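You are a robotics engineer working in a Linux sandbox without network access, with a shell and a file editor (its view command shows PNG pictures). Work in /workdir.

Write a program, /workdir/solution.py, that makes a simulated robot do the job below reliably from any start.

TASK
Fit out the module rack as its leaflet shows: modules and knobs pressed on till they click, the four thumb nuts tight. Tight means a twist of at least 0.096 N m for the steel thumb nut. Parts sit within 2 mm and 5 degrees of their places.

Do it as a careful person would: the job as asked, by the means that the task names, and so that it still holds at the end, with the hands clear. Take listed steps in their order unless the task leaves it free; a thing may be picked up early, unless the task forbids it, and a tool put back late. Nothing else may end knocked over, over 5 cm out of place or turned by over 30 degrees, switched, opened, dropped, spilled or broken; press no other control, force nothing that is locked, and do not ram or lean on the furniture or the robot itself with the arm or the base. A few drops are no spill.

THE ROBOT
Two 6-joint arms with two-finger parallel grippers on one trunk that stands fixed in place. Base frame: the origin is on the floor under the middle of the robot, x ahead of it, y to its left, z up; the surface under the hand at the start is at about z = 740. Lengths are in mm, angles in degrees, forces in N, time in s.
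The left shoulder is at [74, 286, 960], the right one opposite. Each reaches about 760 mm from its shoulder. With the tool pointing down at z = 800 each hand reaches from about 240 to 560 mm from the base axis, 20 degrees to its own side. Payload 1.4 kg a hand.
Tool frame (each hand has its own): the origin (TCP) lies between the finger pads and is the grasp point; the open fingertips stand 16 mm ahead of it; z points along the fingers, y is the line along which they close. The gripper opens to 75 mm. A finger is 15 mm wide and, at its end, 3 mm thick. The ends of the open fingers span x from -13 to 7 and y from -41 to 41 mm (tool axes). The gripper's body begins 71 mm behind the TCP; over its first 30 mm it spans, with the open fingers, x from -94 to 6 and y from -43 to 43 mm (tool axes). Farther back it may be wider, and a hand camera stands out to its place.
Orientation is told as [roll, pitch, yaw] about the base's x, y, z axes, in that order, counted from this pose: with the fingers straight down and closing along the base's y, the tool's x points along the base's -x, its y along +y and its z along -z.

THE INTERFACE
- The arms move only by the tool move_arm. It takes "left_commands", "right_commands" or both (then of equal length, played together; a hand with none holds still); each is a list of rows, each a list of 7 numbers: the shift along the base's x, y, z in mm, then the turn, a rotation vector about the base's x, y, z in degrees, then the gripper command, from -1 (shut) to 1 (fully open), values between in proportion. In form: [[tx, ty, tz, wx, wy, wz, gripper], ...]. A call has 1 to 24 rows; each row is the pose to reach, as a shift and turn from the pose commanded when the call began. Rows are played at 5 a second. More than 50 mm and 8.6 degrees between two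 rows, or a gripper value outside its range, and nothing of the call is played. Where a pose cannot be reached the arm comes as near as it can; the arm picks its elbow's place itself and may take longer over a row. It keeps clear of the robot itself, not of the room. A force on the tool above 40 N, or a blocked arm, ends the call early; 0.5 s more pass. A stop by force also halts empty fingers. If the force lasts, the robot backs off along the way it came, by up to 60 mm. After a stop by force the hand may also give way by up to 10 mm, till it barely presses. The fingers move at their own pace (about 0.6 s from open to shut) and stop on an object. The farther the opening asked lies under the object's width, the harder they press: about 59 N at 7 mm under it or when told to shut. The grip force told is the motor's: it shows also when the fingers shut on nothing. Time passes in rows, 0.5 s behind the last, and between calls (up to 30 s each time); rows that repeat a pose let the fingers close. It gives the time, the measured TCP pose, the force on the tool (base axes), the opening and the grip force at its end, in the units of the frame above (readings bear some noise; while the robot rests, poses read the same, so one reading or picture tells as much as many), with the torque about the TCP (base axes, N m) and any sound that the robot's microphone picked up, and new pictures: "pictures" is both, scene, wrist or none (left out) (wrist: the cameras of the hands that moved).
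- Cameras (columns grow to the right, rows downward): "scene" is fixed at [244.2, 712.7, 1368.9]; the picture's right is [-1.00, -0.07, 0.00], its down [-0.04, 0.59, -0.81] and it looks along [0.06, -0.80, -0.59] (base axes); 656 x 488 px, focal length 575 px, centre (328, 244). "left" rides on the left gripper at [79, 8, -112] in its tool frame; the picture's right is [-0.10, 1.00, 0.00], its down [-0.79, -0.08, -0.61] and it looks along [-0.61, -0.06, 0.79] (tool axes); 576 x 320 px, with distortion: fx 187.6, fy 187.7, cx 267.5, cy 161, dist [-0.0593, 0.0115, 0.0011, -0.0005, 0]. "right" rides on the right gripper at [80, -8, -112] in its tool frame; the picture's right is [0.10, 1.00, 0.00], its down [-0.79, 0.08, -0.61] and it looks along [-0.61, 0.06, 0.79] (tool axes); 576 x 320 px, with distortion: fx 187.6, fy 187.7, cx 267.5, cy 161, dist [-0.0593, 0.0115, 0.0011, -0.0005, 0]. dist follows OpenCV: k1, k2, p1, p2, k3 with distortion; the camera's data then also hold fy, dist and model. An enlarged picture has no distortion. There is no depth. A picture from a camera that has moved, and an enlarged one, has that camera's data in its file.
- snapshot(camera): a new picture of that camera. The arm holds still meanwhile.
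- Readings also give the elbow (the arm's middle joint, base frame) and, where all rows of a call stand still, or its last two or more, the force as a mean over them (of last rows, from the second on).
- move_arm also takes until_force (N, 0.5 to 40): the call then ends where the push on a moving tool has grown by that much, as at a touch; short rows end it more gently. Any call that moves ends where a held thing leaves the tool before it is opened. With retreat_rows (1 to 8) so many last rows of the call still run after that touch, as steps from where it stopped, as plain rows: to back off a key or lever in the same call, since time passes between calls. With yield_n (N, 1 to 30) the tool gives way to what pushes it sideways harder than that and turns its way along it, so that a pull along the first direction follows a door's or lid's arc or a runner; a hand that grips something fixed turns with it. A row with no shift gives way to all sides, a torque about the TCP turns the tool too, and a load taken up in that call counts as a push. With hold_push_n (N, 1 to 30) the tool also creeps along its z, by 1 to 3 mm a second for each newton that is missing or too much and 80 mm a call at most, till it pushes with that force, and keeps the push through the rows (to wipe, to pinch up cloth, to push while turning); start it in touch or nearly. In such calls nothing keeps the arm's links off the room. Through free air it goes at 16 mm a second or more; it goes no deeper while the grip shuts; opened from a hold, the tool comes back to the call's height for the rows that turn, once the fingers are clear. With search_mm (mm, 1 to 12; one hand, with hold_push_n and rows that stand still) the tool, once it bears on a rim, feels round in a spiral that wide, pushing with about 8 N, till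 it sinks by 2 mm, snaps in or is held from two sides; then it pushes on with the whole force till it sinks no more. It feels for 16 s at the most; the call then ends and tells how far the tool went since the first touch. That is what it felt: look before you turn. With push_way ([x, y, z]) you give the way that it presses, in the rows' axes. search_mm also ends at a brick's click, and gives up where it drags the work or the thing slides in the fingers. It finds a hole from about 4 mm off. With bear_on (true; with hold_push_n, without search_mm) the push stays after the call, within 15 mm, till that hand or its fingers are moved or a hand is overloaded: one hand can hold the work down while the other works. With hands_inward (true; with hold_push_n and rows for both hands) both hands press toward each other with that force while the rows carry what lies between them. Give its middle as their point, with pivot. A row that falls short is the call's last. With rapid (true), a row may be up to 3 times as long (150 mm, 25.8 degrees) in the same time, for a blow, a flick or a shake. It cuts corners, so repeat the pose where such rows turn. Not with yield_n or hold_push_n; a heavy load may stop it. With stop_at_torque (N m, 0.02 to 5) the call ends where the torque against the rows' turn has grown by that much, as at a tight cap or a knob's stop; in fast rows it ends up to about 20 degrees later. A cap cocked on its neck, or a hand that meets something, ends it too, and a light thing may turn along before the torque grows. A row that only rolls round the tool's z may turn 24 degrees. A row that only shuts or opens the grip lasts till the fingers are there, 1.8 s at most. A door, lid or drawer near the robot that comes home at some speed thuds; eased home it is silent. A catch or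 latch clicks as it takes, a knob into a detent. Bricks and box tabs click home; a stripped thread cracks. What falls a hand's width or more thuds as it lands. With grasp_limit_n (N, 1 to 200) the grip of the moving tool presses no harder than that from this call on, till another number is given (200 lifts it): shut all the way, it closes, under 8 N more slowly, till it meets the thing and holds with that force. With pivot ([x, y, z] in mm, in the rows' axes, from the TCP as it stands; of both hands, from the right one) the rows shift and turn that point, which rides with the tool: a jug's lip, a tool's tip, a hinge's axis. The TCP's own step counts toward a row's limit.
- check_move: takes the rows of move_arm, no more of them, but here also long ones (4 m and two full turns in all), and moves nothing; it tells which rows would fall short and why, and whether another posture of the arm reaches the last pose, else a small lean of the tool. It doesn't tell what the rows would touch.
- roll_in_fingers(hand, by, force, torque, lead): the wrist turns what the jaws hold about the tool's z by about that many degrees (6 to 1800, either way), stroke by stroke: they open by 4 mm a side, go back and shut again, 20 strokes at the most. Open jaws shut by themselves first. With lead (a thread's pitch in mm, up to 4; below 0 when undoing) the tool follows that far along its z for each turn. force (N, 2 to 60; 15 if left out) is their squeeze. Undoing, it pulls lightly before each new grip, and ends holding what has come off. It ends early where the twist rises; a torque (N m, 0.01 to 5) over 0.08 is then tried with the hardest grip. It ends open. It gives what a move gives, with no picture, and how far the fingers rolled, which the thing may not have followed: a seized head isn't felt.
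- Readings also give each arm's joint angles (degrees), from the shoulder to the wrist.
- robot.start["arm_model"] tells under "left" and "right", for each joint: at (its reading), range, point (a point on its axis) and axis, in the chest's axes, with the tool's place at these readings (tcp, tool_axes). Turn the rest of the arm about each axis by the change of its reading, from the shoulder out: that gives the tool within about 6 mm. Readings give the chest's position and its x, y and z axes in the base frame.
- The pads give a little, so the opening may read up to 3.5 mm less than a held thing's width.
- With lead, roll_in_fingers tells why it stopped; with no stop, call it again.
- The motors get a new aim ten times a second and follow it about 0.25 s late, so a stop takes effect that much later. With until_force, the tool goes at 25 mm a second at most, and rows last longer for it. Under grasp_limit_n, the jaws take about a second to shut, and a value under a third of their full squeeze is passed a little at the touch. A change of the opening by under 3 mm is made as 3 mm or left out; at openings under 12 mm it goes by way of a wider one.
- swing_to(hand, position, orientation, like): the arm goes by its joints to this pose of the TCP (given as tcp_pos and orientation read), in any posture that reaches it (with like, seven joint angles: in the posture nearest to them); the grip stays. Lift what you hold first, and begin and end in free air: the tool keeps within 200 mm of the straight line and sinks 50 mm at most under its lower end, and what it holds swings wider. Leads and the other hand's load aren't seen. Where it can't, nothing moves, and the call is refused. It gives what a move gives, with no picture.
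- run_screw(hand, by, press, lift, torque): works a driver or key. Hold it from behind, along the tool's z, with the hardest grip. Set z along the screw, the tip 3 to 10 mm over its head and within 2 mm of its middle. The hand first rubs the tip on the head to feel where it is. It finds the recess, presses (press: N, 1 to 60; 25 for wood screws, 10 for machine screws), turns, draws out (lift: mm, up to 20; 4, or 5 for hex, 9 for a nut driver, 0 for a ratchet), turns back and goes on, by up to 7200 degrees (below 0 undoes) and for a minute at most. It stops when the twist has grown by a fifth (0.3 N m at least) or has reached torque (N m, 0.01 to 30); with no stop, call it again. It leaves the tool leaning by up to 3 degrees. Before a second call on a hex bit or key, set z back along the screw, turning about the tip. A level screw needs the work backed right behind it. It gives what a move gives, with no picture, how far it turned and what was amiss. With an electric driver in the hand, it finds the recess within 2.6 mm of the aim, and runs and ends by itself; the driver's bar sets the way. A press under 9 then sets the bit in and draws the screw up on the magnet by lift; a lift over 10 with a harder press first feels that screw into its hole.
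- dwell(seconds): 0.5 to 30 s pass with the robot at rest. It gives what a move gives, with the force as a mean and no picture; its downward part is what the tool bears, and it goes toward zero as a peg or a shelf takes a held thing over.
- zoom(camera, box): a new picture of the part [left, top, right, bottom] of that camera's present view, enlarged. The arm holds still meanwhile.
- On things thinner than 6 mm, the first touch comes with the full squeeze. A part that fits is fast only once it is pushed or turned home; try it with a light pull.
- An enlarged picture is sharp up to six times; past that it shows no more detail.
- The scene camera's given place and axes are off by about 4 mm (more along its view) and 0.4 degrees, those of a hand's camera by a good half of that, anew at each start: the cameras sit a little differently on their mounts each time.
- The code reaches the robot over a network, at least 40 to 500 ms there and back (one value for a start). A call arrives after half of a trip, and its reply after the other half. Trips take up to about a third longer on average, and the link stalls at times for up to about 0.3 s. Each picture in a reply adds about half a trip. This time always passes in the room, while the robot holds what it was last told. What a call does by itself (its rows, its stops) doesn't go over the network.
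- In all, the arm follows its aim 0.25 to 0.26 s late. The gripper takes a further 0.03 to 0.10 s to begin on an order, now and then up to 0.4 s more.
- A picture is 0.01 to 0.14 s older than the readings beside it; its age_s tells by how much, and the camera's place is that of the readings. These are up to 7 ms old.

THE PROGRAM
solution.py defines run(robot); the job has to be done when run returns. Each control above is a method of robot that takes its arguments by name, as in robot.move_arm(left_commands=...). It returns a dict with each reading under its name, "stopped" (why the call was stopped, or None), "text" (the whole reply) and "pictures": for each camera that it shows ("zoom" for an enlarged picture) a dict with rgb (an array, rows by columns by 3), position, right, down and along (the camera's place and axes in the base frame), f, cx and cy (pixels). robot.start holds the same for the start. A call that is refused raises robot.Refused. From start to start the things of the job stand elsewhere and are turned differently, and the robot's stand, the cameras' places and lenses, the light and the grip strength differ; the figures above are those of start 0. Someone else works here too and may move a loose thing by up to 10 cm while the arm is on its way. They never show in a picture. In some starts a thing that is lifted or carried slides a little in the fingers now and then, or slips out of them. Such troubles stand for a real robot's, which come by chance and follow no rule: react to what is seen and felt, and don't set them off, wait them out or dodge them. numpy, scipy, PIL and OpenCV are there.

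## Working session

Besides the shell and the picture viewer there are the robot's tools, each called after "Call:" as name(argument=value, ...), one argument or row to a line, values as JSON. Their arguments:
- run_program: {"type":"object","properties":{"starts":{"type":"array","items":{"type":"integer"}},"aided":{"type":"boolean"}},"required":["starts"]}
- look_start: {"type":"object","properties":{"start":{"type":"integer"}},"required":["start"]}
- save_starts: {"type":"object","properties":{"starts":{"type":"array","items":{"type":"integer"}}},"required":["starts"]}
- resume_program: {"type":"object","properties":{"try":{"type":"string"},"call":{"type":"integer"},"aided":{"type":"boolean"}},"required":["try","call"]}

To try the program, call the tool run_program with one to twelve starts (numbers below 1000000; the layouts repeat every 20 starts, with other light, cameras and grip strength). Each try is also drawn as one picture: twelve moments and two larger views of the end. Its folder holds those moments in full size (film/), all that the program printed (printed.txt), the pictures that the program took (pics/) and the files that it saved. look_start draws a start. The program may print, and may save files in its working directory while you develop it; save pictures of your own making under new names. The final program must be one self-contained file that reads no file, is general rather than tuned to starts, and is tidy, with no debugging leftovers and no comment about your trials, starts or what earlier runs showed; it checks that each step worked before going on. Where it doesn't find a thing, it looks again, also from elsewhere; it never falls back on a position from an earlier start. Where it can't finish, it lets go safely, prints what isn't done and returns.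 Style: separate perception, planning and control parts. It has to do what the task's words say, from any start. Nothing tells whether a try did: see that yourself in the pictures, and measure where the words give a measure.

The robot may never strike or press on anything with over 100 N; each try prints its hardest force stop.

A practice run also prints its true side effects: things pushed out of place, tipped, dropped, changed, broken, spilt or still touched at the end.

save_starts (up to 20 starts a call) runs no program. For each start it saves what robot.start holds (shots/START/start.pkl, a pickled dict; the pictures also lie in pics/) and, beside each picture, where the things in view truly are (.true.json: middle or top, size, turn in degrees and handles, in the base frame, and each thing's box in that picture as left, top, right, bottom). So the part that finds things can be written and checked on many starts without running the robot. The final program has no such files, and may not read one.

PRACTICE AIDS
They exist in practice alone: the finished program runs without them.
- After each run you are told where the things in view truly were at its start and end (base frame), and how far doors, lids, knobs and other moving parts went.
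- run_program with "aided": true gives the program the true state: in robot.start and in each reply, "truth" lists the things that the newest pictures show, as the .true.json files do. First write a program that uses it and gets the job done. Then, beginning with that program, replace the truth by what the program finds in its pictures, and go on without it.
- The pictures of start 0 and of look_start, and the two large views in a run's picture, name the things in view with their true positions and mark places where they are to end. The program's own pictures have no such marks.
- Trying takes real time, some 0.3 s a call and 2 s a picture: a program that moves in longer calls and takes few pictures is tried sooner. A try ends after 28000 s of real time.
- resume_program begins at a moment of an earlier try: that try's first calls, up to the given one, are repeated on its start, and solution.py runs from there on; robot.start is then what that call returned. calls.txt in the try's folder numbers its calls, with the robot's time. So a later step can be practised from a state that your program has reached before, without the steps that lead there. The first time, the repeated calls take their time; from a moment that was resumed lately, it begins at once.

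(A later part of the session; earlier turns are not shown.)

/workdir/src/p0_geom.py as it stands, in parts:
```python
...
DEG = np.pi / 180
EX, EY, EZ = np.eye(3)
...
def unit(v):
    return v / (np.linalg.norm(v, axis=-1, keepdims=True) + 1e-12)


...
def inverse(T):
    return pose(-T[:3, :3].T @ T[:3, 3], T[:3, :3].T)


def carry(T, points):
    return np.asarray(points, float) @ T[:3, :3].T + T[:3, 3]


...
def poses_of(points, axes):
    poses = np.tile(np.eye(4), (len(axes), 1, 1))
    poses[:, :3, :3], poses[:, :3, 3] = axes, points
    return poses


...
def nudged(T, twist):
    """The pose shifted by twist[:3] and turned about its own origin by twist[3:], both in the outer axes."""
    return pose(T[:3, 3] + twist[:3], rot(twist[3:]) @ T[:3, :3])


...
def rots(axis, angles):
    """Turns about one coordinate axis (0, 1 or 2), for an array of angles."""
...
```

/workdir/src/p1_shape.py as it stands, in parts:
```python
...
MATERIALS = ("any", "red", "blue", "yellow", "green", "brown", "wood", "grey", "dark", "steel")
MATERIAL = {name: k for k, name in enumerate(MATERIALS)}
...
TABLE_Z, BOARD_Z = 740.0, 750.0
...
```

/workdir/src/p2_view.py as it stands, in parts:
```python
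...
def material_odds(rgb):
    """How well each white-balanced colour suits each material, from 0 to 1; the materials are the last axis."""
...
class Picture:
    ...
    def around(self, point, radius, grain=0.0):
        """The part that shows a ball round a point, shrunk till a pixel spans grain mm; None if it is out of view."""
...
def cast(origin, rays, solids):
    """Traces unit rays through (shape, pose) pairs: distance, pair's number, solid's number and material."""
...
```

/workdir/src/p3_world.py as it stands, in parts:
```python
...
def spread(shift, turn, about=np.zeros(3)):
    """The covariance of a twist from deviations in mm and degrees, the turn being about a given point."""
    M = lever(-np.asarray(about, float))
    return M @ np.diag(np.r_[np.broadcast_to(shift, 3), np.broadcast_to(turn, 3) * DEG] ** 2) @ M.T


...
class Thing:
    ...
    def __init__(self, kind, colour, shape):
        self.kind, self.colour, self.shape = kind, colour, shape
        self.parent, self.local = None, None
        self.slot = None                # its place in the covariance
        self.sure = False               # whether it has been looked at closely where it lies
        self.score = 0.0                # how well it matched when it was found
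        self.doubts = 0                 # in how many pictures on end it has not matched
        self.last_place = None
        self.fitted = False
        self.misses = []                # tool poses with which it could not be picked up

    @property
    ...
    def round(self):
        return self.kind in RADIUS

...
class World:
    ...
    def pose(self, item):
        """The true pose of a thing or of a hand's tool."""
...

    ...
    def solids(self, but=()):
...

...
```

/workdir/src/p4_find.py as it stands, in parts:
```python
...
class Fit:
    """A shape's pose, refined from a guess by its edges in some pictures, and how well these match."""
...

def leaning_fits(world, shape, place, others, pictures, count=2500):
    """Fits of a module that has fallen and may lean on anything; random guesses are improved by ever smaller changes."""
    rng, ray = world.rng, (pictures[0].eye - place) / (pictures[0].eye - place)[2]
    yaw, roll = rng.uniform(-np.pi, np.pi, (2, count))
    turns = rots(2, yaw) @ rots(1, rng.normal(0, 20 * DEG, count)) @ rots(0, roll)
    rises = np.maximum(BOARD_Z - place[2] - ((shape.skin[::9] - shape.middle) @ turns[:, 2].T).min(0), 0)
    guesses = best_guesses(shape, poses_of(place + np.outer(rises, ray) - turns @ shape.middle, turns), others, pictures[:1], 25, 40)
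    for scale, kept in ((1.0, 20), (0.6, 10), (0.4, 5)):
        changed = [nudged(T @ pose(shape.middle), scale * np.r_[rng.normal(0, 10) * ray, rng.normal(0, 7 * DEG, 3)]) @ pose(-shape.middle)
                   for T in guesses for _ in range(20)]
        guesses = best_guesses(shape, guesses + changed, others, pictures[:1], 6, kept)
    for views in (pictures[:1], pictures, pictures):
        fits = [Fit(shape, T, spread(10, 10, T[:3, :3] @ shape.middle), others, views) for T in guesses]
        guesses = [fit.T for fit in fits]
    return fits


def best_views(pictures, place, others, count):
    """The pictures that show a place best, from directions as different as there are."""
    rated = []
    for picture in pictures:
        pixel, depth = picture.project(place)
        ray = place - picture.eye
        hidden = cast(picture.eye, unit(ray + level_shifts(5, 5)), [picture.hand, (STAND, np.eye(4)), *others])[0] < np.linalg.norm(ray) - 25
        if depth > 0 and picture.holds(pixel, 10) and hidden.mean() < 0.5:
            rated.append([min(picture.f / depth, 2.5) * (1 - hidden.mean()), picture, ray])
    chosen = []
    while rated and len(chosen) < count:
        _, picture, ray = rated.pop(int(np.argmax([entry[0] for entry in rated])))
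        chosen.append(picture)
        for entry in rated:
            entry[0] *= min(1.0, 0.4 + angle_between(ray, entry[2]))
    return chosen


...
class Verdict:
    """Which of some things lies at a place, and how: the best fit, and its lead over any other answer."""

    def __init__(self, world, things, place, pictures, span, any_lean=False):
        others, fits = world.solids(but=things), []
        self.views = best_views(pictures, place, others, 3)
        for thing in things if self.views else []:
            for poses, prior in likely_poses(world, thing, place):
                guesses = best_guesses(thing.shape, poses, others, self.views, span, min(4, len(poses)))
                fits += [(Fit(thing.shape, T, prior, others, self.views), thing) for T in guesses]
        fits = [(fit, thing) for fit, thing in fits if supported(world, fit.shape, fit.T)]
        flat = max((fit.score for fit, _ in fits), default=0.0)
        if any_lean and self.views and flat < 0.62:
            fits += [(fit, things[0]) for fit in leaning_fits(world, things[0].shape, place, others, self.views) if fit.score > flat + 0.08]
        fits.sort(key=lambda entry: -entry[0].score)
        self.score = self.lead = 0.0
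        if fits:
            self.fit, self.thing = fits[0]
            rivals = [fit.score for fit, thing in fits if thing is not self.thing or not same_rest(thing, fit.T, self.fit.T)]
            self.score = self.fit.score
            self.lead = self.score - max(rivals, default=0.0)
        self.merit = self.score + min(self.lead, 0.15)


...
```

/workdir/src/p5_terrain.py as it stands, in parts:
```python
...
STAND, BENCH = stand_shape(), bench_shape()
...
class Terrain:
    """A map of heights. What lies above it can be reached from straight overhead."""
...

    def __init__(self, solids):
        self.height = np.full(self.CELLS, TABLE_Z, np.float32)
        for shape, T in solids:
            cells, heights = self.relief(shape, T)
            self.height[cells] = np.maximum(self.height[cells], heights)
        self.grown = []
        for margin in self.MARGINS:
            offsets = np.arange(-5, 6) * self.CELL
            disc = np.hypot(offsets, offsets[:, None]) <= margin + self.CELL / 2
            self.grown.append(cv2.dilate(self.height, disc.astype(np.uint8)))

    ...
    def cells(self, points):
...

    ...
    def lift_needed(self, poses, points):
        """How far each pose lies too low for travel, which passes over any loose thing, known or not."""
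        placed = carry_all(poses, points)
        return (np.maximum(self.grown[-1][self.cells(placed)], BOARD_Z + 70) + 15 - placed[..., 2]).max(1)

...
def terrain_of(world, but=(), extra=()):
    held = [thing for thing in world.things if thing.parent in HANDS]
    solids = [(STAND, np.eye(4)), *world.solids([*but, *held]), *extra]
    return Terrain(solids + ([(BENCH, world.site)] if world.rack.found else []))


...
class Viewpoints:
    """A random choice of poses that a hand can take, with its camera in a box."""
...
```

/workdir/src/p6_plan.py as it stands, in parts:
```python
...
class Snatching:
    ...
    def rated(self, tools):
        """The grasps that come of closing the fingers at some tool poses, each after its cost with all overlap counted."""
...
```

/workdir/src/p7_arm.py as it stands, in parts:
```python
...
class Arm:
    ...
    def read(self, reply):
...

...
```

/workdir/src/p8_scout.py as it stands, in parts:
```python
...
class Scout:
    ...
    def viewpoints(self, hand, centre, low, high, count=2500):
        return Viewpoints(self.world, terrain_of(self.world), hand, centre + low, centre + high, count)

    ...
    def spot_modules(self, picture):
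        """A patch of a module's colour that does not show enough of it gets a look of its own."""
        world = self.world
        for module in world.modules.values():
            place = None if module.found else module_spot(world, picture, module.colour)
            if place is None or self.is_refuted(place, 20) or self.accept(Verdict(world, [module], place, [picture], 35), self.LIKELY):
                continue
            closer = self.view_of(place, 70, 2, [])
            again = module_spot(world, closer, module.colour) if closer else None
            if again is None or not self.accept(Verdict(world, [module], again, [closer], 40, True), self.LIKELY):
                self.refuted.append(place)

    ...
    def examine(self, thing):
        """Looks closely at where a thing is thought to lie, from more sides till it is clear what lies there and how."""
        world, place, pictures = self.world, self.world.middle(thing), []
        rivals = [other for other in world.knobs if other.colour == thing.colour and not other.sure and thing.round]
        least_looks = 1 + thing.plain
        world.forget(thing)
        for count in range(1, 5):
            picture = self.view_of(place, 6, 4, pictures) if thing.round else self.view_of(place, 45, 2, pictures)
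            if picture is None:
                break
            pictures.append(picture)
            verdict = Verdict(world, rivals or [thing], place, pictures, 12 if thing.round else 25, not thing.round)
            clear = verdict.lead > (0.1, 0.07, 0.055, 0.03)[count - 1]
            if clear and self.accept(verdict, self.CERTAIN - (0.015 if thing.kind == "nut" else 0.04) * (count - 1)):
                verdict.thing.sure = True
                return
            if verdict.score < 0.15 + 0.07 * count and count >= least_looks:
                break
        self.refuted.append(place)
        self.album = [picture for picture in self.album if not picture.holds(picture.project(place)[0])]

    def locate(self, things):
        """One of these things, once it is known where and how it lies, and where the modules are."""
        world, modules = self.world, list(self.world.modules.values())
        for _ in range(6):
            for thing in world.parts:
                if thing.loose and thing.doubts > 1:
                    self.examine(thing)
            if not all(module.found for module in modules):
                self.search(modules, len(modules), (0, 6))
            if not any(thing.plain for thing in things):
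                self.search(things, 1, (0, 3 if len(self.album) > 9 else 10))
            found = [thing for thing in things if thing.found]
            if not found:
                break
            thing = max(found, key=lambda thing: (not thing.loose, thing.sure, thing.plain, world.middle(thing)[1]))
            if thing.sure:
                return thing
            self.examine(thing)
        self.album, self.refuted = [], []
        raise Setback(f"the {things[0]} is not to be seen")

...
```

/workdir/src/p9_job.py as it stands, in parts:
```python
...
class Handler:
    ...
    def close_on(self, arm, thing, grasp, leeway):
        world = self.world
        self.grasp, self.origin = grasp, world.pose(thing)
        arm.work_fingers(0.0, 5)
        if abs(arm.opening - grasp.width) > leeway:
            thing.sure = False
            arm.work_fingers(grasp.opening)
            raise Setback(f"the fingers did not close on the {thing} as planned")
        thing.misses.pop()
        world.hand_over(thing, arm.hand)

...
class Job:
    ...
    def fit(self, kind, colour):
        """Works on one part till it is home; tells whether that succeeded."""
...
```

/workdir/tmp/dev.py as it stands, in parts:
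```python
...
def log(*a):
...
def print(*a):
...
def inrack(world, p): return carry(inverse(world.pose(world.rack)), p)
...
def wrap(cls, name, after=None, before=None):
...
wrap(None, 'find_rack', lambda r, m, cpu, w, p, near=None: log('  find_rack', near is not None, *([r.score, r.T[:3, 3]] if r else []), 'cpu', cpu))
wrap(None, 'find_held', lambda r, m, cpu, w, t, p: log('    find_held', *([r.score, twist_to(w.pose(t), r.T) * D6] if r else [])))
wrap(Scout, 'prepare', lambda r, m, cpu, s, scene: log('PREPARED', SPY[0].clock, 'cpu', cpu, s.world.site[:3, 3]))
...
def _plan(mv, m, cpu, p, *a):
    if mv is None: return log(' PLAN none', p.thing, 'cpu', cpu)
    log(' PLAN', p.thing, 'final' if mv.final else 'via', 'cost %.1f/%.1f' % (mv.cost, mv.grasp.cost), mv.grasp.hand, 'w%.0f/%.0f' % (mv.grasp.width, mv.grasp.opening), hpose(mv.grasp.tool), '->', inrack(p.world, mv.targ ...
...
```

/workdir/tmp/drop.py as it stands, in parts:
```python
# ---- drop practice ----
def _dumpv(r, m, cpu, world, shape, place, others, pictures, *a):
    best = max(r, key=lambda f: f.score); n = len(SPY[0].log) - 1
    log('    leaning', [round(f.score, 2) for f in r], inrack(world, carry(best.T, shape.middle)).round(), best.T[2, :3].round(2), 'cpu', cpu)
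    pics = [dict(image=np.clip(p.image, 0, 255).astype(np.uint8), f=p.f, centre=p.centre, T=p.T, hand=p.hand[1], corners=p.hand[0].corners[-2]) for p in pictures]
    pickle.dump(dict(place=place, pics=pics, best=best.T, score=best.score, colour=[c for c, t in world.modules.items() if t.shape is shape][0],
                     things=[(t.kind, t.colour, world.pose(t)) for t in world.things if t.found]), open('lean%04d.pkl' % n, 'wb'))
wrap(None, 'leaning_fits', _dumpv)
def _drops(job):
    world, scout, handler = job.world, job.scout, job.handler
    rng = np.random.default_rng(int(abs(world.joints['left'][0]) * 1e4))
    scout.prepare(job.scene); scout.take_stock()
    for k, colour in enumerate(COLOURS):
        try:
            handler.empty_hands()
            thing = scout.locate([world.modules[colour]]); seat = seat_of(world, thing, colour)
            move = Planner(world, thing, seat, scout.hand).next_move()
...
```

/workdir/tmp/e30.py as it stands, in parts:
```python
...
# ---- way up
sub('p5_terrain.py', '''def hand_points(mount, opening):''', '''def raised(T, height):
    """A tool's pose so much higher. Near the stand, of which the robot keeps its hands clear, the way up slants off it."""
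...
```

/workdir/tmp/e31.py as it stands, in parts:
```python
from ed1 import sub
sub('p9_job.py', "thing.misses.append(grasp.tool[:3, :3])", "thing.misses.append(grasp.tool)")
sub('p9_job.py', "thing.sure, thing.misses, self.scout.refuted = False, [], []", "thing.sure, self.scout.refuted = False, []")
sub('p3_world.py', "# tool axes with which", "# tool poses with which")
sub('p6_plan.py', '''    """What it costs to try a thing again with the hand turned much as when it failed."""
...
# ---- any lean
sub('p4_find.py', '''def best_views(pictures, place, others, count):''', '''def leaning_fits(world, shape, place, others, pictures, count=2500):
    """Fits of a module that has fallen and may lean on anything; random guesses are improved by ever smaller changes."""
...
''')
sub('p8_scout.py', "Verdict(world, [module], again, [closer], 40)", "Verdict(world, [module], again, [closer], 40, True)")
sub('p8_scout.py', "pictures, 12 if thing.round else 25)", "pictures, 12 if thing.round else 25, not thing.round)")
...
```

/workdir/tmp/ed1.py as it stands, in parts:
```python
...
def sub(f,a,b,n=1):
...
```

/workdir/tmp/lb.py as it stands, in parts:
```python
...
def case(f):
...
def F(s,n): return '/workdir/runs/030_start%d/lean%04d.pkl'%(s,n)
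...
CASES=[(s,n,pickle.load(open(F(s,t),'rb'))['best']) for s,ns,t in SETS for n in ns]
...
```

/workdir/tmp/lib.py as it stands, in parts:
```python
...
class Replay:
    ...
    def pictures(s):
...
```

View /workdir/tmp/a.png

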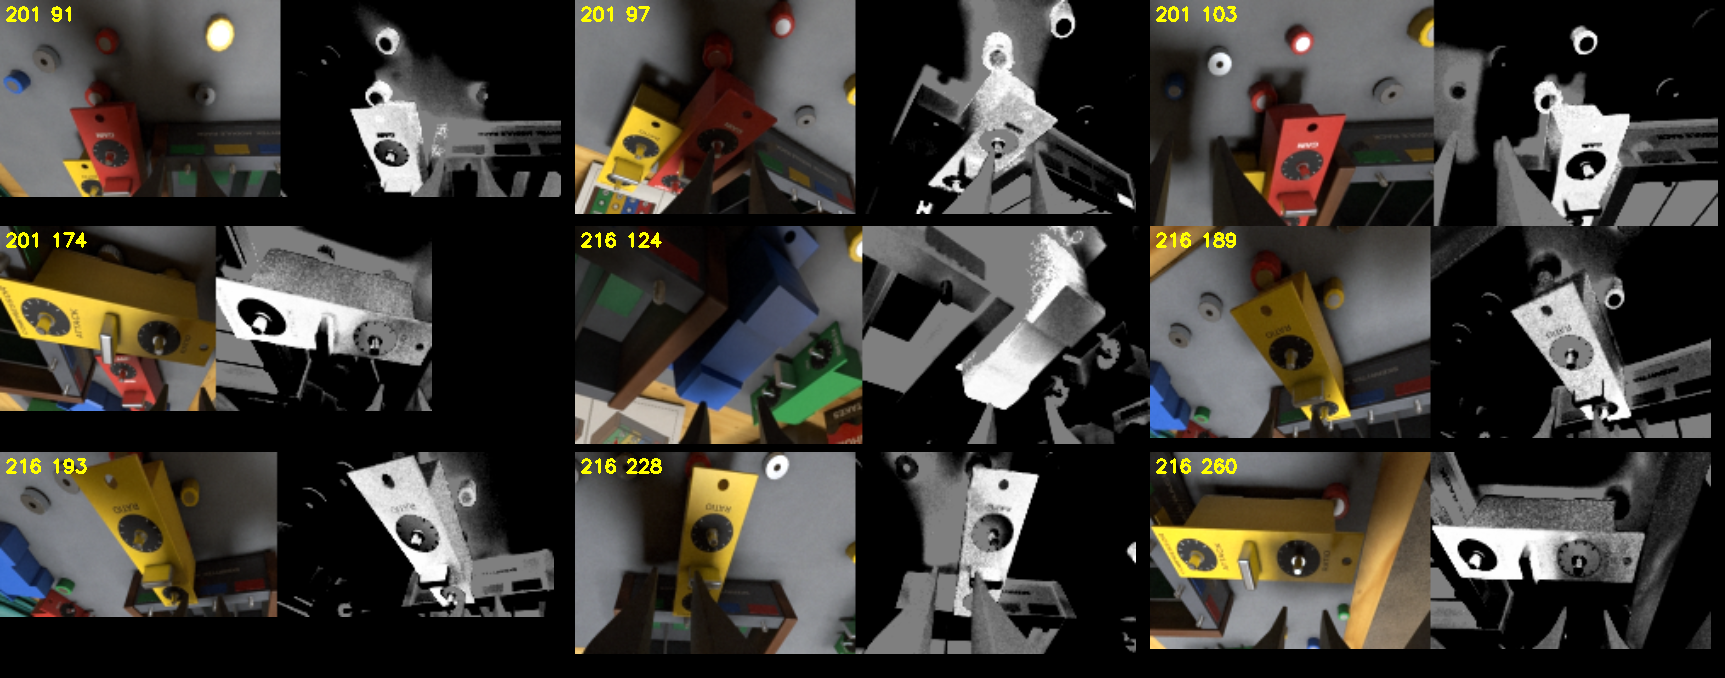

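```bash
cd /workdir/tmp && cat > le.py <<'EOF'
from lb import *
class Cover:
    def __init__(self, module, place, others, pictures, dark):
        self.shape, self.views = module.shape, []
        colour=MATERIAL[module.colour]
        for part in filter(None, (picture.around(place, 90, 1.5) for picture in pictures)):
            odds = cv2.blur(material_odds(part.image), (4, 4))[2::4, 2::4].reshape(-1,len(MATERIALS))
            rays = part.rays(np.stack(np.meshgrid(*(np.arange(2, n, 4) - 0.5 for n in part.size)), -1)).reshape(-1, 3)
            known, _, _, material = cast(part.eye, rays, [part.hand, *others])
            gain=np.zeros_like(odds)
            gain[:,colour]=np.interp(odds[:,colour],[0,.3,.5,1],[-1,0,0,1])*(material != colour)
            gain[:,MATERIAL['dark']]=dark*(2*odds[:,MATERIAL['dark']]-1)
            self.views.append((part.eye, rays, known, gain))
        self.colour=colour
        self.total = 50 + sum(np.maximum(gain[:,colour], 0).sum() for *_, gain in self.views)
    def __call__(self, T):
        share = 0.0
        for eye, rays, known, gain in self.views:
            distance, _, _, material = cast(eye, rays, [(self.shape, T)])
            hit=np.flatnonzero(distance < known + 5)
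            share += gain[hit,material[hit]].sum() / self.total
        return share
def turned(shape,T,tw): return nudged(T @ pose(shape.middle), tw) @ pose(-shape.middle)
def search(world,module,place,others,pictures,N=600,K=12,S=96,dark=0,flat=0,S2=50,top=3,nfit=8,edge=0):
    rng,shape=world.rng,module.shape
    cover=Cover(module,place,others,pictures,dark)
    eye,rays,known,gain=cover.views[0]
    ray=unit(np.maximum(gain[:,cover.colour],0)@rays)
    yaw, roll = rng.uniform(-np.pi, np.pi, (2, N))
    lean=rng.uniform(0,1,N) if flat else np.ones(N)
    if flat: roll=rng.integers(0,4,N)*np.pi/2+lean*rng.normal(0,30*DEG,N)
    turns = rots(2, yaw) @ rots(1, lean*rng.normal(0, (30 if flat else 20) * DEG, N)) @ rots(0, roll)
    mids=eye+np.outer((BOARD_Z+rng.uniform(25,100,N)-eye[2])/ray[2],ray)
    poses=poses_of(mids-turns@shape.middle,turns)
    seeds=sorted(poses,key=cover)[-K:]
    def climb(T,scales):
        best=cover(T)
        for sc in scales:
            U=turned(shape,T,sc*np.r_[rng.normal(0,5,3)+rng.normal(0,8)*ray,rng.normal(0,7*DEG,3)]); c=cover(U)
            if c>best: T,best=U,c
        return T
    seeds=sorted((climb(T,np.geomspace(1.5,.4,S)) for T in seeds),key=cover)
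    c0=pose((0,0,29.))
    flips=[c0@pose(R=rots(2,a*np.pi)@rots(0,b*np.pi/2))@inverse(c0) for a in (0,1) for b in range(4)]
    seeds=sorted((climb(T@Fl,np.geomspace(1.2,.3,S2)) for T in seeds[-top:] for Fl in flips),key=cover)[-nfit:]
    for k in range(2+edge):
        fits=sorted((Fit(shape,T,spread(10,10,T[:3,:3]@shape.middle),others,pictures) for T in seeds),key=lambda f:-f.score); seeds=[f.T for f in fits[:8]]
    return fits,cover
V=eval(sys.argv[2])
out={}
for s,n,T in CASES[int(sys.argv[1])::2]:
    w,m,place,pics,d=case(F(s,n)); others=w.solids([m]); ref=Fit(m.shape,T,spread(5,5),others,pics)
    if s==205 and n not in (127,131,157,185,203,205,228,230,235): continue
    row=[]
    for kw in V:
        t0=time.process_time(); fits,cover=search(w,m,place,others,pics,**kw); b=max(fits,key=lambda f:f.score+cover(f.T)); row.append((b.score,time.process_time()-t0))
    best=max(ref.score,.7 if s==205 else 0,*[r[0] for r in row]); print(s,n,*['%d %.0f'%(r[0]>best-.06,r[1]) for r in row],flush=True)
EOF
export OPENBLAS_NUM_THREADS=1; V="[dict(dark=.5),dict(dark=.5,flat=1),dict(dark=1,flat=1,N=1500,K=20,S=150,S2=120),dict(dark=.5,flat=1,N=1500,K=20,S=150,S2=120,nfit=24,edge=1)]"; (timeout 570 python3 le.py 0 "$V" > lc0.txt & timeout 570 python3 le.py 1 "$V" > lc1.txt; wait); cat lc0.txt lc1.txt | awk '{n++; for(i=3;i<=NF;i++)s[i]+=$i; if($(NF-1)==0) f=f" "$1"/"$2} END{print n; for(i=3;i<=NF;i+=2) print s[i], s[i+1]/n; print f}'
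```

```text
40
25 2.375
22 2.325
28 5.075
33 5.65
 201/91 201/97 205/127 205/205 216/262 205/157 216/260
```

```bash
cd /workdir/tmp && export OPENBLAS_NUM_THREADS=1; V="[dict(dark=.5,flat=0,N=1500,K=20,S=150,S2=80,top=8,nfit=64,edge=1),dict(dark=.5,flat=1,N=1500,K=20,S=150,S2=80,top=8,nfit=64,edge=1),dict(dark=0,flat=1,N=1500,K=20,S=150,S2=80,top=8,nfit=64,edge=1)]"; (timeout 570 python3 le.py 0 "$V" > lc0.txt & timeout 570 python3 le.py 1 "$V" > lc1.txt; wait); cat lc0.txt lc1.txt | awk '{n++; for(i=3;i<=NF;i++)s[i]+=$i; if($3+$5+$7<3) f=f" "$1"/"$2":"$3$5$7} END{print n; for(i=3;i<=NF;i+=2) print s[i], s[i+1]/n; print f}'
```

```text
40
35 8.2
37 8.25
37 8.15
 201/97:001 201/174:100 205/205:011 205/157:010 216/130:001 216/260:010
```

```bash
cd /workdir/tmp && cat > e32.py <<'EOF'
from ed1 import sub
s=open('../src/p4_find.py').read()
a=s.index('def leaning_fits('); b=s.index('def best_views(')
s=s[:a]+'''class Cover:
    """How much of a module's colour round a place a pose of the module accounts for, in some pictures."""

    def __init__(self, module, place, others, pictures):
        self.shape, self.colour, self.views = module.shape, MATERIAL[module.colour], []
        for part in filter(None, (picture.around(place, 90, 1.5) for picture in pictures)):
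            odds = cv2.blur(material_odds(part.image)[..., self.colour], (4, 4))[2::4, 2::4].ravel()
            rays = part.rays(np.stack(np.meshgrid(*(np.arange(2, n, 4) - 0.5 for n in part.size)), -1)).reshape(-1, 3)
            known, _, _, material = cast(part.eye, rays, [part.hand, *others])
            self.views.append((part.eye, rays, known, np.interp(odds, (0, 0.3, 0.5, 1), (-1, 0, 0, 1)) * (material != self.colour)))
        self.total = sum(np.maximum(gain, 0).sum() for *_, gain in self.views)

    def __call__(self, T):
        share = 0.0
        for eye, rays, known, gain in self.views:
            distance, _, _, material = cast(eye, rays, [(self.shape, T)])
            share += gain[(material == self.colour) & (distance < known + 5)].sum() / self.total
        return share

    def guesses(self, rng, count):
        """Random poses on the line of sight to the colour; most lean little."""
        eye, rays, _, gain = self.views[0]
        ray, lean = np.maximum(gain, 1e-6) @ rays, rng.uniform(0, 30 * DEG, count) * rng.normal(size=(2, count))
        turns = rots(2, rng.uniform(-np.pi, np.pi, count)) @ rots(1, lean[0]) @ rots(0, rng.integers(0, 4, count) * np.pi / 2 + lean[1])
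        middles = eye + np.outer((BOARD_Z + rng.uniform(25, 100, count) - eye[2]) / ray[2], ray)
        return poses_of(middles - turns @ self.shape.middle, turns)

    def improved(self, T, rng, steps):
        """Keeps those of ever smaller random changes that cover more."""
        best, middle, ray = self(T), pose(self.shape.middle), unit(carry(T, self.shape.middle) - self.views[0][0])
        for scale in np.geomspace(1.4, 0.35, steps):
            twist = scale * np.r_[rng.normal(0, 5, 3) + rng.normal(0, 8) * ray, rng.normal(0, 7 * DEG, 3)]
            changed = nudged(T @ middle, twist) @ inverse(middle)
            best, T = max((best, T), (self(changed), changed), key=lambda rated: rated[0])
        return T


def leaning_fits(world, module, place, others, pictures, hints):
    """Fits of a module that has fallen and may lean on anything: first by its colour, then by its edges."""
    cover, rng, shape, body = Cover(module, place, others, pictures), world.rng, module.shape, pose((0, 0, 29))
    if cover.total < 25:
        return []
    guesses = sorted((cover.improved(T, rng, 150) for T in sorted(cover.guesses(rng, 1500), key=cover)[-20:]), key=cover)
    flips = [body @ pose(R=rots(2, a * np.pi) @ rots(0, b * np.pi / 2)) @ inverse(body) for a in range(2) for b in range(4)]
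    least = cover(guesses[-1]) - 0.2
    guesses = [*hints, *(cover.improved(T @ flip, rng, 80) for T in guesses[-8:] for flip in flips)]
    for _ in range(3):
        fits = [Fit(shape, T, spread(10, 10, T[:3, :3] @ shape.middle), others, pictures) for T in guesses]
        fits = sorted((fit for fit in fits if cover(fit.T) > least), key=lambda fit: -fit.score)[:8]
        guesses = [fit.T for fit in fits]
    return fits


'''+s[b:]
open('../src/p4_find.py','w').write(s)
sub('p4_find.py','''    """Which of some things lies at a place, and how: the best fit, and its lead over any other answer."""

    def __init__(self, world, things, place, pictures, span, any_lean=False):''','''    """Which of some things lies at a place, and how: the best fit, and its lead over any other answer.

    Given a list of hints, that is of earlier poses, a module may also lean or lie on other things.
    """

    def __init__(self, world, things, place, pictures, span, hints=None):''')
sub('p4_find.py','''        if any_lean and self.views and flat < 0.62:
            fits += [(fit, things[0]) for fit in leaning_fits(world, things[0].shape, place, others, self.views) if fit.score > flat + 0.08]
''','''        if hints is not None and not things[0].round and flat < 0.7:
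            fits += [(fit, things[0]) for fit in leaning_fits(world, things[0], place, others, self.views, hints) if fit.score > flat + 0.08]
''')
sub('p8_scout.py', "[closer], 40, True)", "[closer], 40, [])")
sub('p8_scout.py', "12 if thing.round else 25, not thing.round)", "12 if thing.round else 25, hints)")
sub('p8_scout.py', "        least_looks = 1 + thing.plain\n", "        least_looks, hints = 1 + thing.plain, [world.pose(thing)]\n")
sub('p8_scout.py', "(0.1, 0.07, 0.055, 0.03)[count - 1]", "(0.1, 0.07, 0.055, 0.03 * thing.round)[count - 1]")
sub('p8_scout.py', '''count >= least_looks:
                break
''', '''count >= least_looks:
                break
            hints += [verdict.fit.T] if verdict.score else []
''')
# ---- a lost module may lie on top of anything
sub('p3_world.py', '''        self.fitted = False
        self.misses''', '''        self.fitted = False
        self.fallen = False             # whether it has slipped out of the fingers and lies as it fell
        self.misses''')
sub('p8_scout.py', '''        self.album, self.refuted = [], []
        for other in''', '''        self.album, self.refuted, thing.fallen = [], [], True
        for other in''')
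sub('p9_job.py', '''        thing.misses.pop()
''', '''        thing.misses, thing.fallen = thing.misses[:-1], False
''')
sub('p5_terrain.py', '''    def __init__(self, solids):
        self.height =''', '''    def __init__(self, solids, unknown_base=BOARD_Z):
        self.unknown_base = unknown_base        # up to this height the ground may bear something unknown
        self.height =''')
sub('p5_terrain.py', '''        return (np.maximum(self.grown[-1][self.cells(placed)], BOARD_Z + 70) + 15 - placed[..., 2]).max(1)''',
'''        ground = self.grown[-1][self.cells(placed)]
        return (np.maximum(ground, np.clip(ground, BOARD_Z, self.unknown_base) + 70) + 15 - placed[..., 2]).max(1)''')
sub('p5_terrain.py', '''    return Terrain(solids + ([(BENCH, world.site)] if world.rack.found else []))''',
'''    astray = any(module.fallen and not module.sure for module in world.modules.values())
    return Terrain(solids + ([(BENCH, world.site)] if world.rack.found else []), BOARD_Z + 65 * astray)''')
sub('p8_scout.py', '''        return Viewpoints(self.world, terrain_of(self.world), hand, centre + low, centre + high, count)''',
'''        terrain = terrain_of(self.world)
        return Viewpoints(self.world, terrain, hand, centre + low, centre + high + (terrain.unknown_base - BOARD_Z) * EZ, count)''')
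EOF
python3 e32.py && cd .. && python3 - <<'EOF'
s=open('/workdir/tmp/drop.py').read()
a=s.index('def _dumpv'); b=s.index('def _drops')
s=s[:a]+s[b:]
open('/workdir/tmp/drop.py','w').write(s)
s=open('/workdir/tmp/dev.py').read()
s=s.replace("wrap(None, 'find_held'","wrap(None, 'leaning_fits', lambda r, m, cpu, w, t, *a: r and log('    leaning', r[0].score, inrack(w, carry(r[0].T, t.shape.middle)).round(), r[0].T[2, :3]))\nwrap(None, 'find_held'")
s=s.replace("if mv is None: return log(' PLAN none', p.thing, 'cpu', cpu)","if mv is None: return log(' NOPLAN', p.thing)")
open('/workdir/tmp/dev.py','w').write(s)
EOF
./build.sh tmp/dev.py tmp/drop.py
```

```text
2964 solution.py
```

Call:
run_program(
  starts=[203,206,211,217],
)

```text
start 203: the program ran to its end; ended at 834 s after 325 calls; force stops 2, the hardest at 40 N; side effects: none; picture: runs/031_start203/film.png
truly, at the start (base frame, mm): red module middle [473.0, -200.0, 770.0], turned -91.0 degrees; large red knob middle [303.0, 123.0, 758.0], turned -69.0 degrees; small red knob middle [231.0, 204.0, 758.0], turned -97.0 degrees; steel thumb nut middle [513.0, 160.0, 756.0], turned 35.0 degrees; blue module middle [421.0, 240.0, 786.0], turned -90.0 degrees; large blue knob middle [236.0, 270.0, 758.0], turned 90.0 degrees; small blue knob middle [205.0, -115.0, 758.0], turned 167.0 degrees; steel thumb nut middle [306.0, -112.0, 756.0], turned -105.0 degrees; yellow module middle [421.0, -100.0, 786.0], turned -90.0 degrees; large yellow knob middle [418.0, 196.0, 758.0], turned -93.0 degrees; small yellow knob middle [265.0, 219.0, 758.0], turned 148.0 degrees; steel thumb nut middle [209.0, 1.0, 756.0], turned -99.0 degrees; green module middle [304.0, 323.0, 770.0], turned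 5.0 degrees; large green knob middle [279.0, -215.0, 758.0], turned 99.0 degrees; small green knob middle [459.0, 355.0, 758.0], turned -52.0 degrees; steel thumb nut middle [314.0, 77.0, 756.0], turned -78.0 degrees
truly, at the end (base frame, mm): red module middle [374.0, -204.0, 770.0], turned -85.0 degrees; large red knob middle [303.0, 123.0, 758.0], turned -69.0 degrees; small red knob middle [231.0, 204.0, 758.0], turned -97.0 degrees; steel thumb nut middle [513.0, 160.0, 756.0], turned 35.0 degrees; blue module middle [273.0, 3.0, 770.0], turned -10.0 degrees; large blue knob middle [236.0, 270.0, 758.0], turned 90.0 degrees; small blue knob middle [205.0, -115.0, 758.0], turned 167.0 degrees; steel thumb nut middle [305.0, -112.0, 756.0], turned -102.0 degrees; yellow module middle [436.0, -105.0, 786.0], turned -72.0 degrees; large yellow knob middle [418.0, 196.0, 758.0], turned -93.0 degrees; small yellow knob middle [265.0, 219.0, 758.0], turned 148.0 degrees; steel thumb nut middle [209.0, 1.0, 756.0], turned -99.0 degrees; green module middle [376.0, 290.0, 770.0], turned 83.0 degrees; large green knob middle [280.0, -218.0, 758.0], turned 98.0 degrees; small green knob middle [459.0, 355.0, 758.0], turned -52.0 degrees; steel thumb nut middle [314.0, 77.0, 756.0], turned -78.0 degrees
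[135] Setback the right arm stopped: stopped in row 1 (right hand): the force on the tool passed its limit at 40 N (the readings are from after the stop); the commanded pose is now the measured one
[149] Setback the right arm stopped: stopped in row 1 (right hand): the force on the tool passed its limit at 40 N (the readings are from after the stop); the commanded pose is now the measured one
[307] Setback the right arm stopped: row 1 (row 1: the arm can't take that pose from this posture; short by 0.0 mm and 3.0 degrees)
[325] Not done: module (red), module (blue), module (yellow), module (green), nut (red), nut (blue), nut (yellow), nut (green), large (red), large (blue), large (yellow), large (green), small (red), small (blue), small (yellow), small (green).

start 206: the program ran to its end; ended at 940 s after 313 calls; force stops 2, the hardest at 49 N; side effects: none; picture: runs/031_start206/film.png
truly, at the start (base frame, mm): red module middle [399.0, -254.0, 770.0], turned -96.0 degrees; large red knob middle [266.0, -3.0, 758.0], turned -103.0 degrees; small red knob middle [359.0, -50.0, 758.0], turned 47.0 degrees; steel thumb nut middle [257.0, 89.0, 756.0], turned -78.0 degrees; blue module middle [469.0, 216.0, 770.0], turned 22.0 degrees; large blue knob middle [277.0, 129.0, 758.0], turned -82.0 degrees; small blue knob middle [248.0, -137.0, 758.0], turned -57.0 degrees; steel thumb nut middle [565.0, -72.0, 756.0], turned -21.0 degrees; yellow module middle [471.0, -150.0, 786.0], turned -90.0 degrees; large yellow knob middle [304.0, 172.0, 758.0], turned -177.0 degrees; small yellow knob middle [351.0, -100.0, 758.0], turned -35.0 degrees; steel thumb nut middle [374.0, -157.0, 756.0], turned -21.0 degrees; green module middle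 [357.0, 290.0, 770.0], turned -174.0 degrees; large green knob middle [240.0, -206.0, 758.0], turned -175.0 degrees; small green knob middle [559.0, 308.0, 758.0], turned 51.0 degrees; steel thumb nut middle [470.0, -101.0, 756.0], turned 7.0 degrees
truly, at the end (base frame, mm): red module middle [349.0, -218.0, 770.0], turned -128.0 degrees; large red knob middle [266.0, -3.0, 758.0], turned -103.0 degrees; small red knob middle [359.0, -50.0, 758.0], turned 47.0 degrees; steel thumb nut middle [257.0, 89.0, 756.0], turned -78.0 degrees; blue module middle [336.0, 60.0, 786.0], turned 163.0 degrees; large blue knob middle [277.0, 129.0, 758.0], turned -82.0 degrees; small blue knob middle [248.0, -137.0, 758.0], turned -57.0 degrees; steel thumb nut middle [565.0, -72.0, 756.0], turned -21.0 degrees; yellow module middle [477.0, 213.0, 770.0], turned -163.0 degrees; large yellow knob middle [305.0, 168.0, 758.0], turned -178.0 degrees; small yellow knob middle [354.0, -100.0, 758.0], turned -35.0 degrees; steel thumb nut middle [374.0, -157.0, 756.0], turned -21.0 degrees; green module middle [378.0, 199.0, 770.0], turned -125.0 degrees; large green knob middle [240.0, -206.0, 758.0], turned -175.0 degrees; small green knob middle [559.0, 308.0, 758.0], turned 51.0 degrees; steel thumb nut middle [470.0, -101.0, 756.0], turned 7.0 degrees
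[226] Setback the left arm stopped: stopped in row 2 (left hand): the force on the tool passed its limit at 49 N (the readings are from after the stop); the commanded pose is now the measured one
[234] Setback the left arm stopped: stopped in row 2 (left hand): the force on the tool passed its limit at 46 N (the readings are from after the stop); the commanded pose is now the measured one
[295] Setback the left arm stopped: stopped in row 3 (left hand): the held thing left the tool; the commanded pose is now the measured one
[313] Not done: module (red), module (blue), module (yellow), module (green), nut (red), nut (blue), nut (yellow), nut (green), large (red), large (blue), large (yellow), large (green), small (red), small (blue), small (yellow), small (green).

start 211: the program ran to its end; ended at 520 s after 193 calls; force stops 0; side effects: none; picture: runs/031_start211/film.png
truly, at the start (base frame, mm): red module middle [521.0, -325.0, 786.0], turned -90.0 degrees; large red knob middle [318.0, -180.0, 758.0], turned -84.0 degrees; small red knob middle [613.0, -29.0, 758.0], turned -103.0 degrees; steel thumb nut middle [377.0, -144.0, 756.0], turned -104.0 degrees; blue module middle [521.0, 90.0, 786.0], turned -90.0 degrees; large blue knob middle [428.0, 113.0, 758.0], turned 80.0 degrees; small blue knob middle [298.0, -113.0, 758.0], turned -170.0 degrees; steel thumb nut middle [611.0, 26.0, 756.0], turned 170.0 degrees; yellow module middle [513.0, -222.0, 770.0], turned 85.0 degrees; large yellow knob middle [407.0, -208.0, 758.0], turned 29.0 degrees; small yellow knob middle [359.0, -248.0, 758.0], turned 147.0 degrees; steel thumb nut middle [361.0, 104.0, 756.0], turned -136.0 degrees; green module middle [568.0, 179.0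, 770.0], turned 54.0 degrees; large green knob middle [366.0, -303.0, 758.0], turned 96.0 degrees; small green knob middle [271.0, 102.0, 748.0], turned 104.0 degrees; steel thumb nut middle [354.0, 0.0, 756.0], turned -54.0 degrees
truly, at the end (base frame, mm): red module middle [343.0, 164.0, 770.0], turned -82.0 degrees; large red knob middle [319.0, -180.0, 758.0], turned -83.0 degrees; small red knob middle [613.0, -29.0, 758.0], turned -103.0 degrees; steel thumb nut middle [378.0, -142.0, 756.0], turned -107.0 degrees; blue module middle [514.0, 95.0, 786.0], turned -91.0 degrees; large blue knob middle [428.0, 113.0, 758.0], turned 80.0 degrees; small blue knob middle [298.0, -113.0, 758.0], turned -170.0 degrees; steel thumb nut middle [611.0, 26.0, 756.0], turned 170.0 degrees; yellow module middle [491.0, -260.0, 770.0], turned 84.0 degrees; large yellow knob middle [407.0, -208.0, 758.0], turned 29.0 degrees; small yellow knob middle [359.0, -248.0, 758.0], turned 147.0 degrees; steel thumb nut middle [360.0, 105.0, 756.0], turned -143.0 degrees; green module middle [562.0, 180.0, 770.0], turned 54.0 degrees; large green knob middle [366.0, -303.0, 758.0], turned 96.0 degrees; small green knob middle [271.0, 102.0, 748.0], turned 104.0 degrees; steel thumb nut middle [354.0, 0.0, 756.0], turned -54.0 degrees
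[102] Setback the left arm stopped: stopped in row 6 (left hand): the held thing left the tool; the commanded pose is now the measured one
[193] Not done: module (red), module (blue), module (yellow), module (green), nut (red), nut (blue), nut (yellow), nut (green), large (red), large (blue), large (yellow), large (green), small (red), small (blue), small (yellow), small (green).

start 217: the program ran to its end; ended at 765 s after 290 calls; force stops 0; side effects: none; picture: runs/031_start217/film.png
truly, at the start (base frame, mm): red module middle [361.0, -241.0, 770.0], turned 169.0 degrees; large red knob middle [287.0, -128.0, 758.0], turned -78.0 degrees; small red knob middle [396.0, 90.0, 758.0], turned 175.0 degrees; steel thumb nut middle [330.0, 123.0, 756.0], turned 9.0 degrees; blue module middle [471.0, 140.0, 786.0], turned -90.0 degrees; large blue knob middle [257.0, -55.0, 758.0], turned -152.0 degrees; small blue knob middle [444.0, -319.0, 758.0], turned -3.0 degrees; steel thumb nut middle [349.0, -60.0, 756.0], turned -85.0 degrees; yellow module middle [471.0, -200.0, 786.0], turned -90.0 degrees; large yellow knob middle [260.0, 132.0, 758.0], turned -90.0 degrees; steel thumb nut middle [312.0, -29.0, 756.0], turned 28.0 degrees; green module middle [471.0, 215.0, 786.0], turned -90.0 degrees; large green knob middle [424.0, -249.0, 758.0], turned -170.0 degrees; small green knob middle [515.0, 277.0, 758.0], turned 8.0 degrees; grey project board middle [401.0, -30.0, 745.0], turned -90.0 degrees; module rack middle [461.0, -30.0, 787.0], turned -90.0 degrees
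truly, at the end (base frame, mm): red module middle [338.0, -235.0, 770.0], turned -171.0 degrees; large red knob middle [287.0, -128.0, 758.0], turned -78.0 degrees; small red knob middle [396.0, 90.0, 758.0], turned 175.0 degrees; steel thumb nut middle [330.0, 123.0, 756.0], turned 9.0 degrees; blue module middle [274.0, 39.0, 786.0], turned 114.0 degrees; large blue knob middle [257.0, -55.0, 758.0], turned -152.0 degrees; small blue knob middle [444.0, -319.0, 758.0], turned -3.0 degrees; steel thumb nut middle [349.0, -61.0, 756.0], turned -85.0 degrees; yellow module middle [302.0, 233.0, 786.0], turned -114.0 degrees; large yellow knob middle [260.0, 132.0, 758.0], turned -90.0 degrees; small yellow knob middle [583.0, -50.0, 748.0], turned 92.0 degrees; steel thumb nut middle [312.0, -30.0, 756.0], turned 27.0 degrees; green module middle [496.0, -257.0, 786.0], turned 15.0 degrees; large green knob middle [424.0, -249.0, 758.0], turned -170.0 degrees; small green knob middle [515.0, 277.0, 758.0], turned 8.0 degrees; steel thumb nut middle [579.0, -224.0, 749.0], turned 92.0 degrees
[290] Not done: module (red), module (blue), module (yellow), module (green), nut (red), nut (blue), nut (yellow), nut (green), large (red), large (blue), large (yellow), large (green), small (red), small (blue), small (yellow), small (green).
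```

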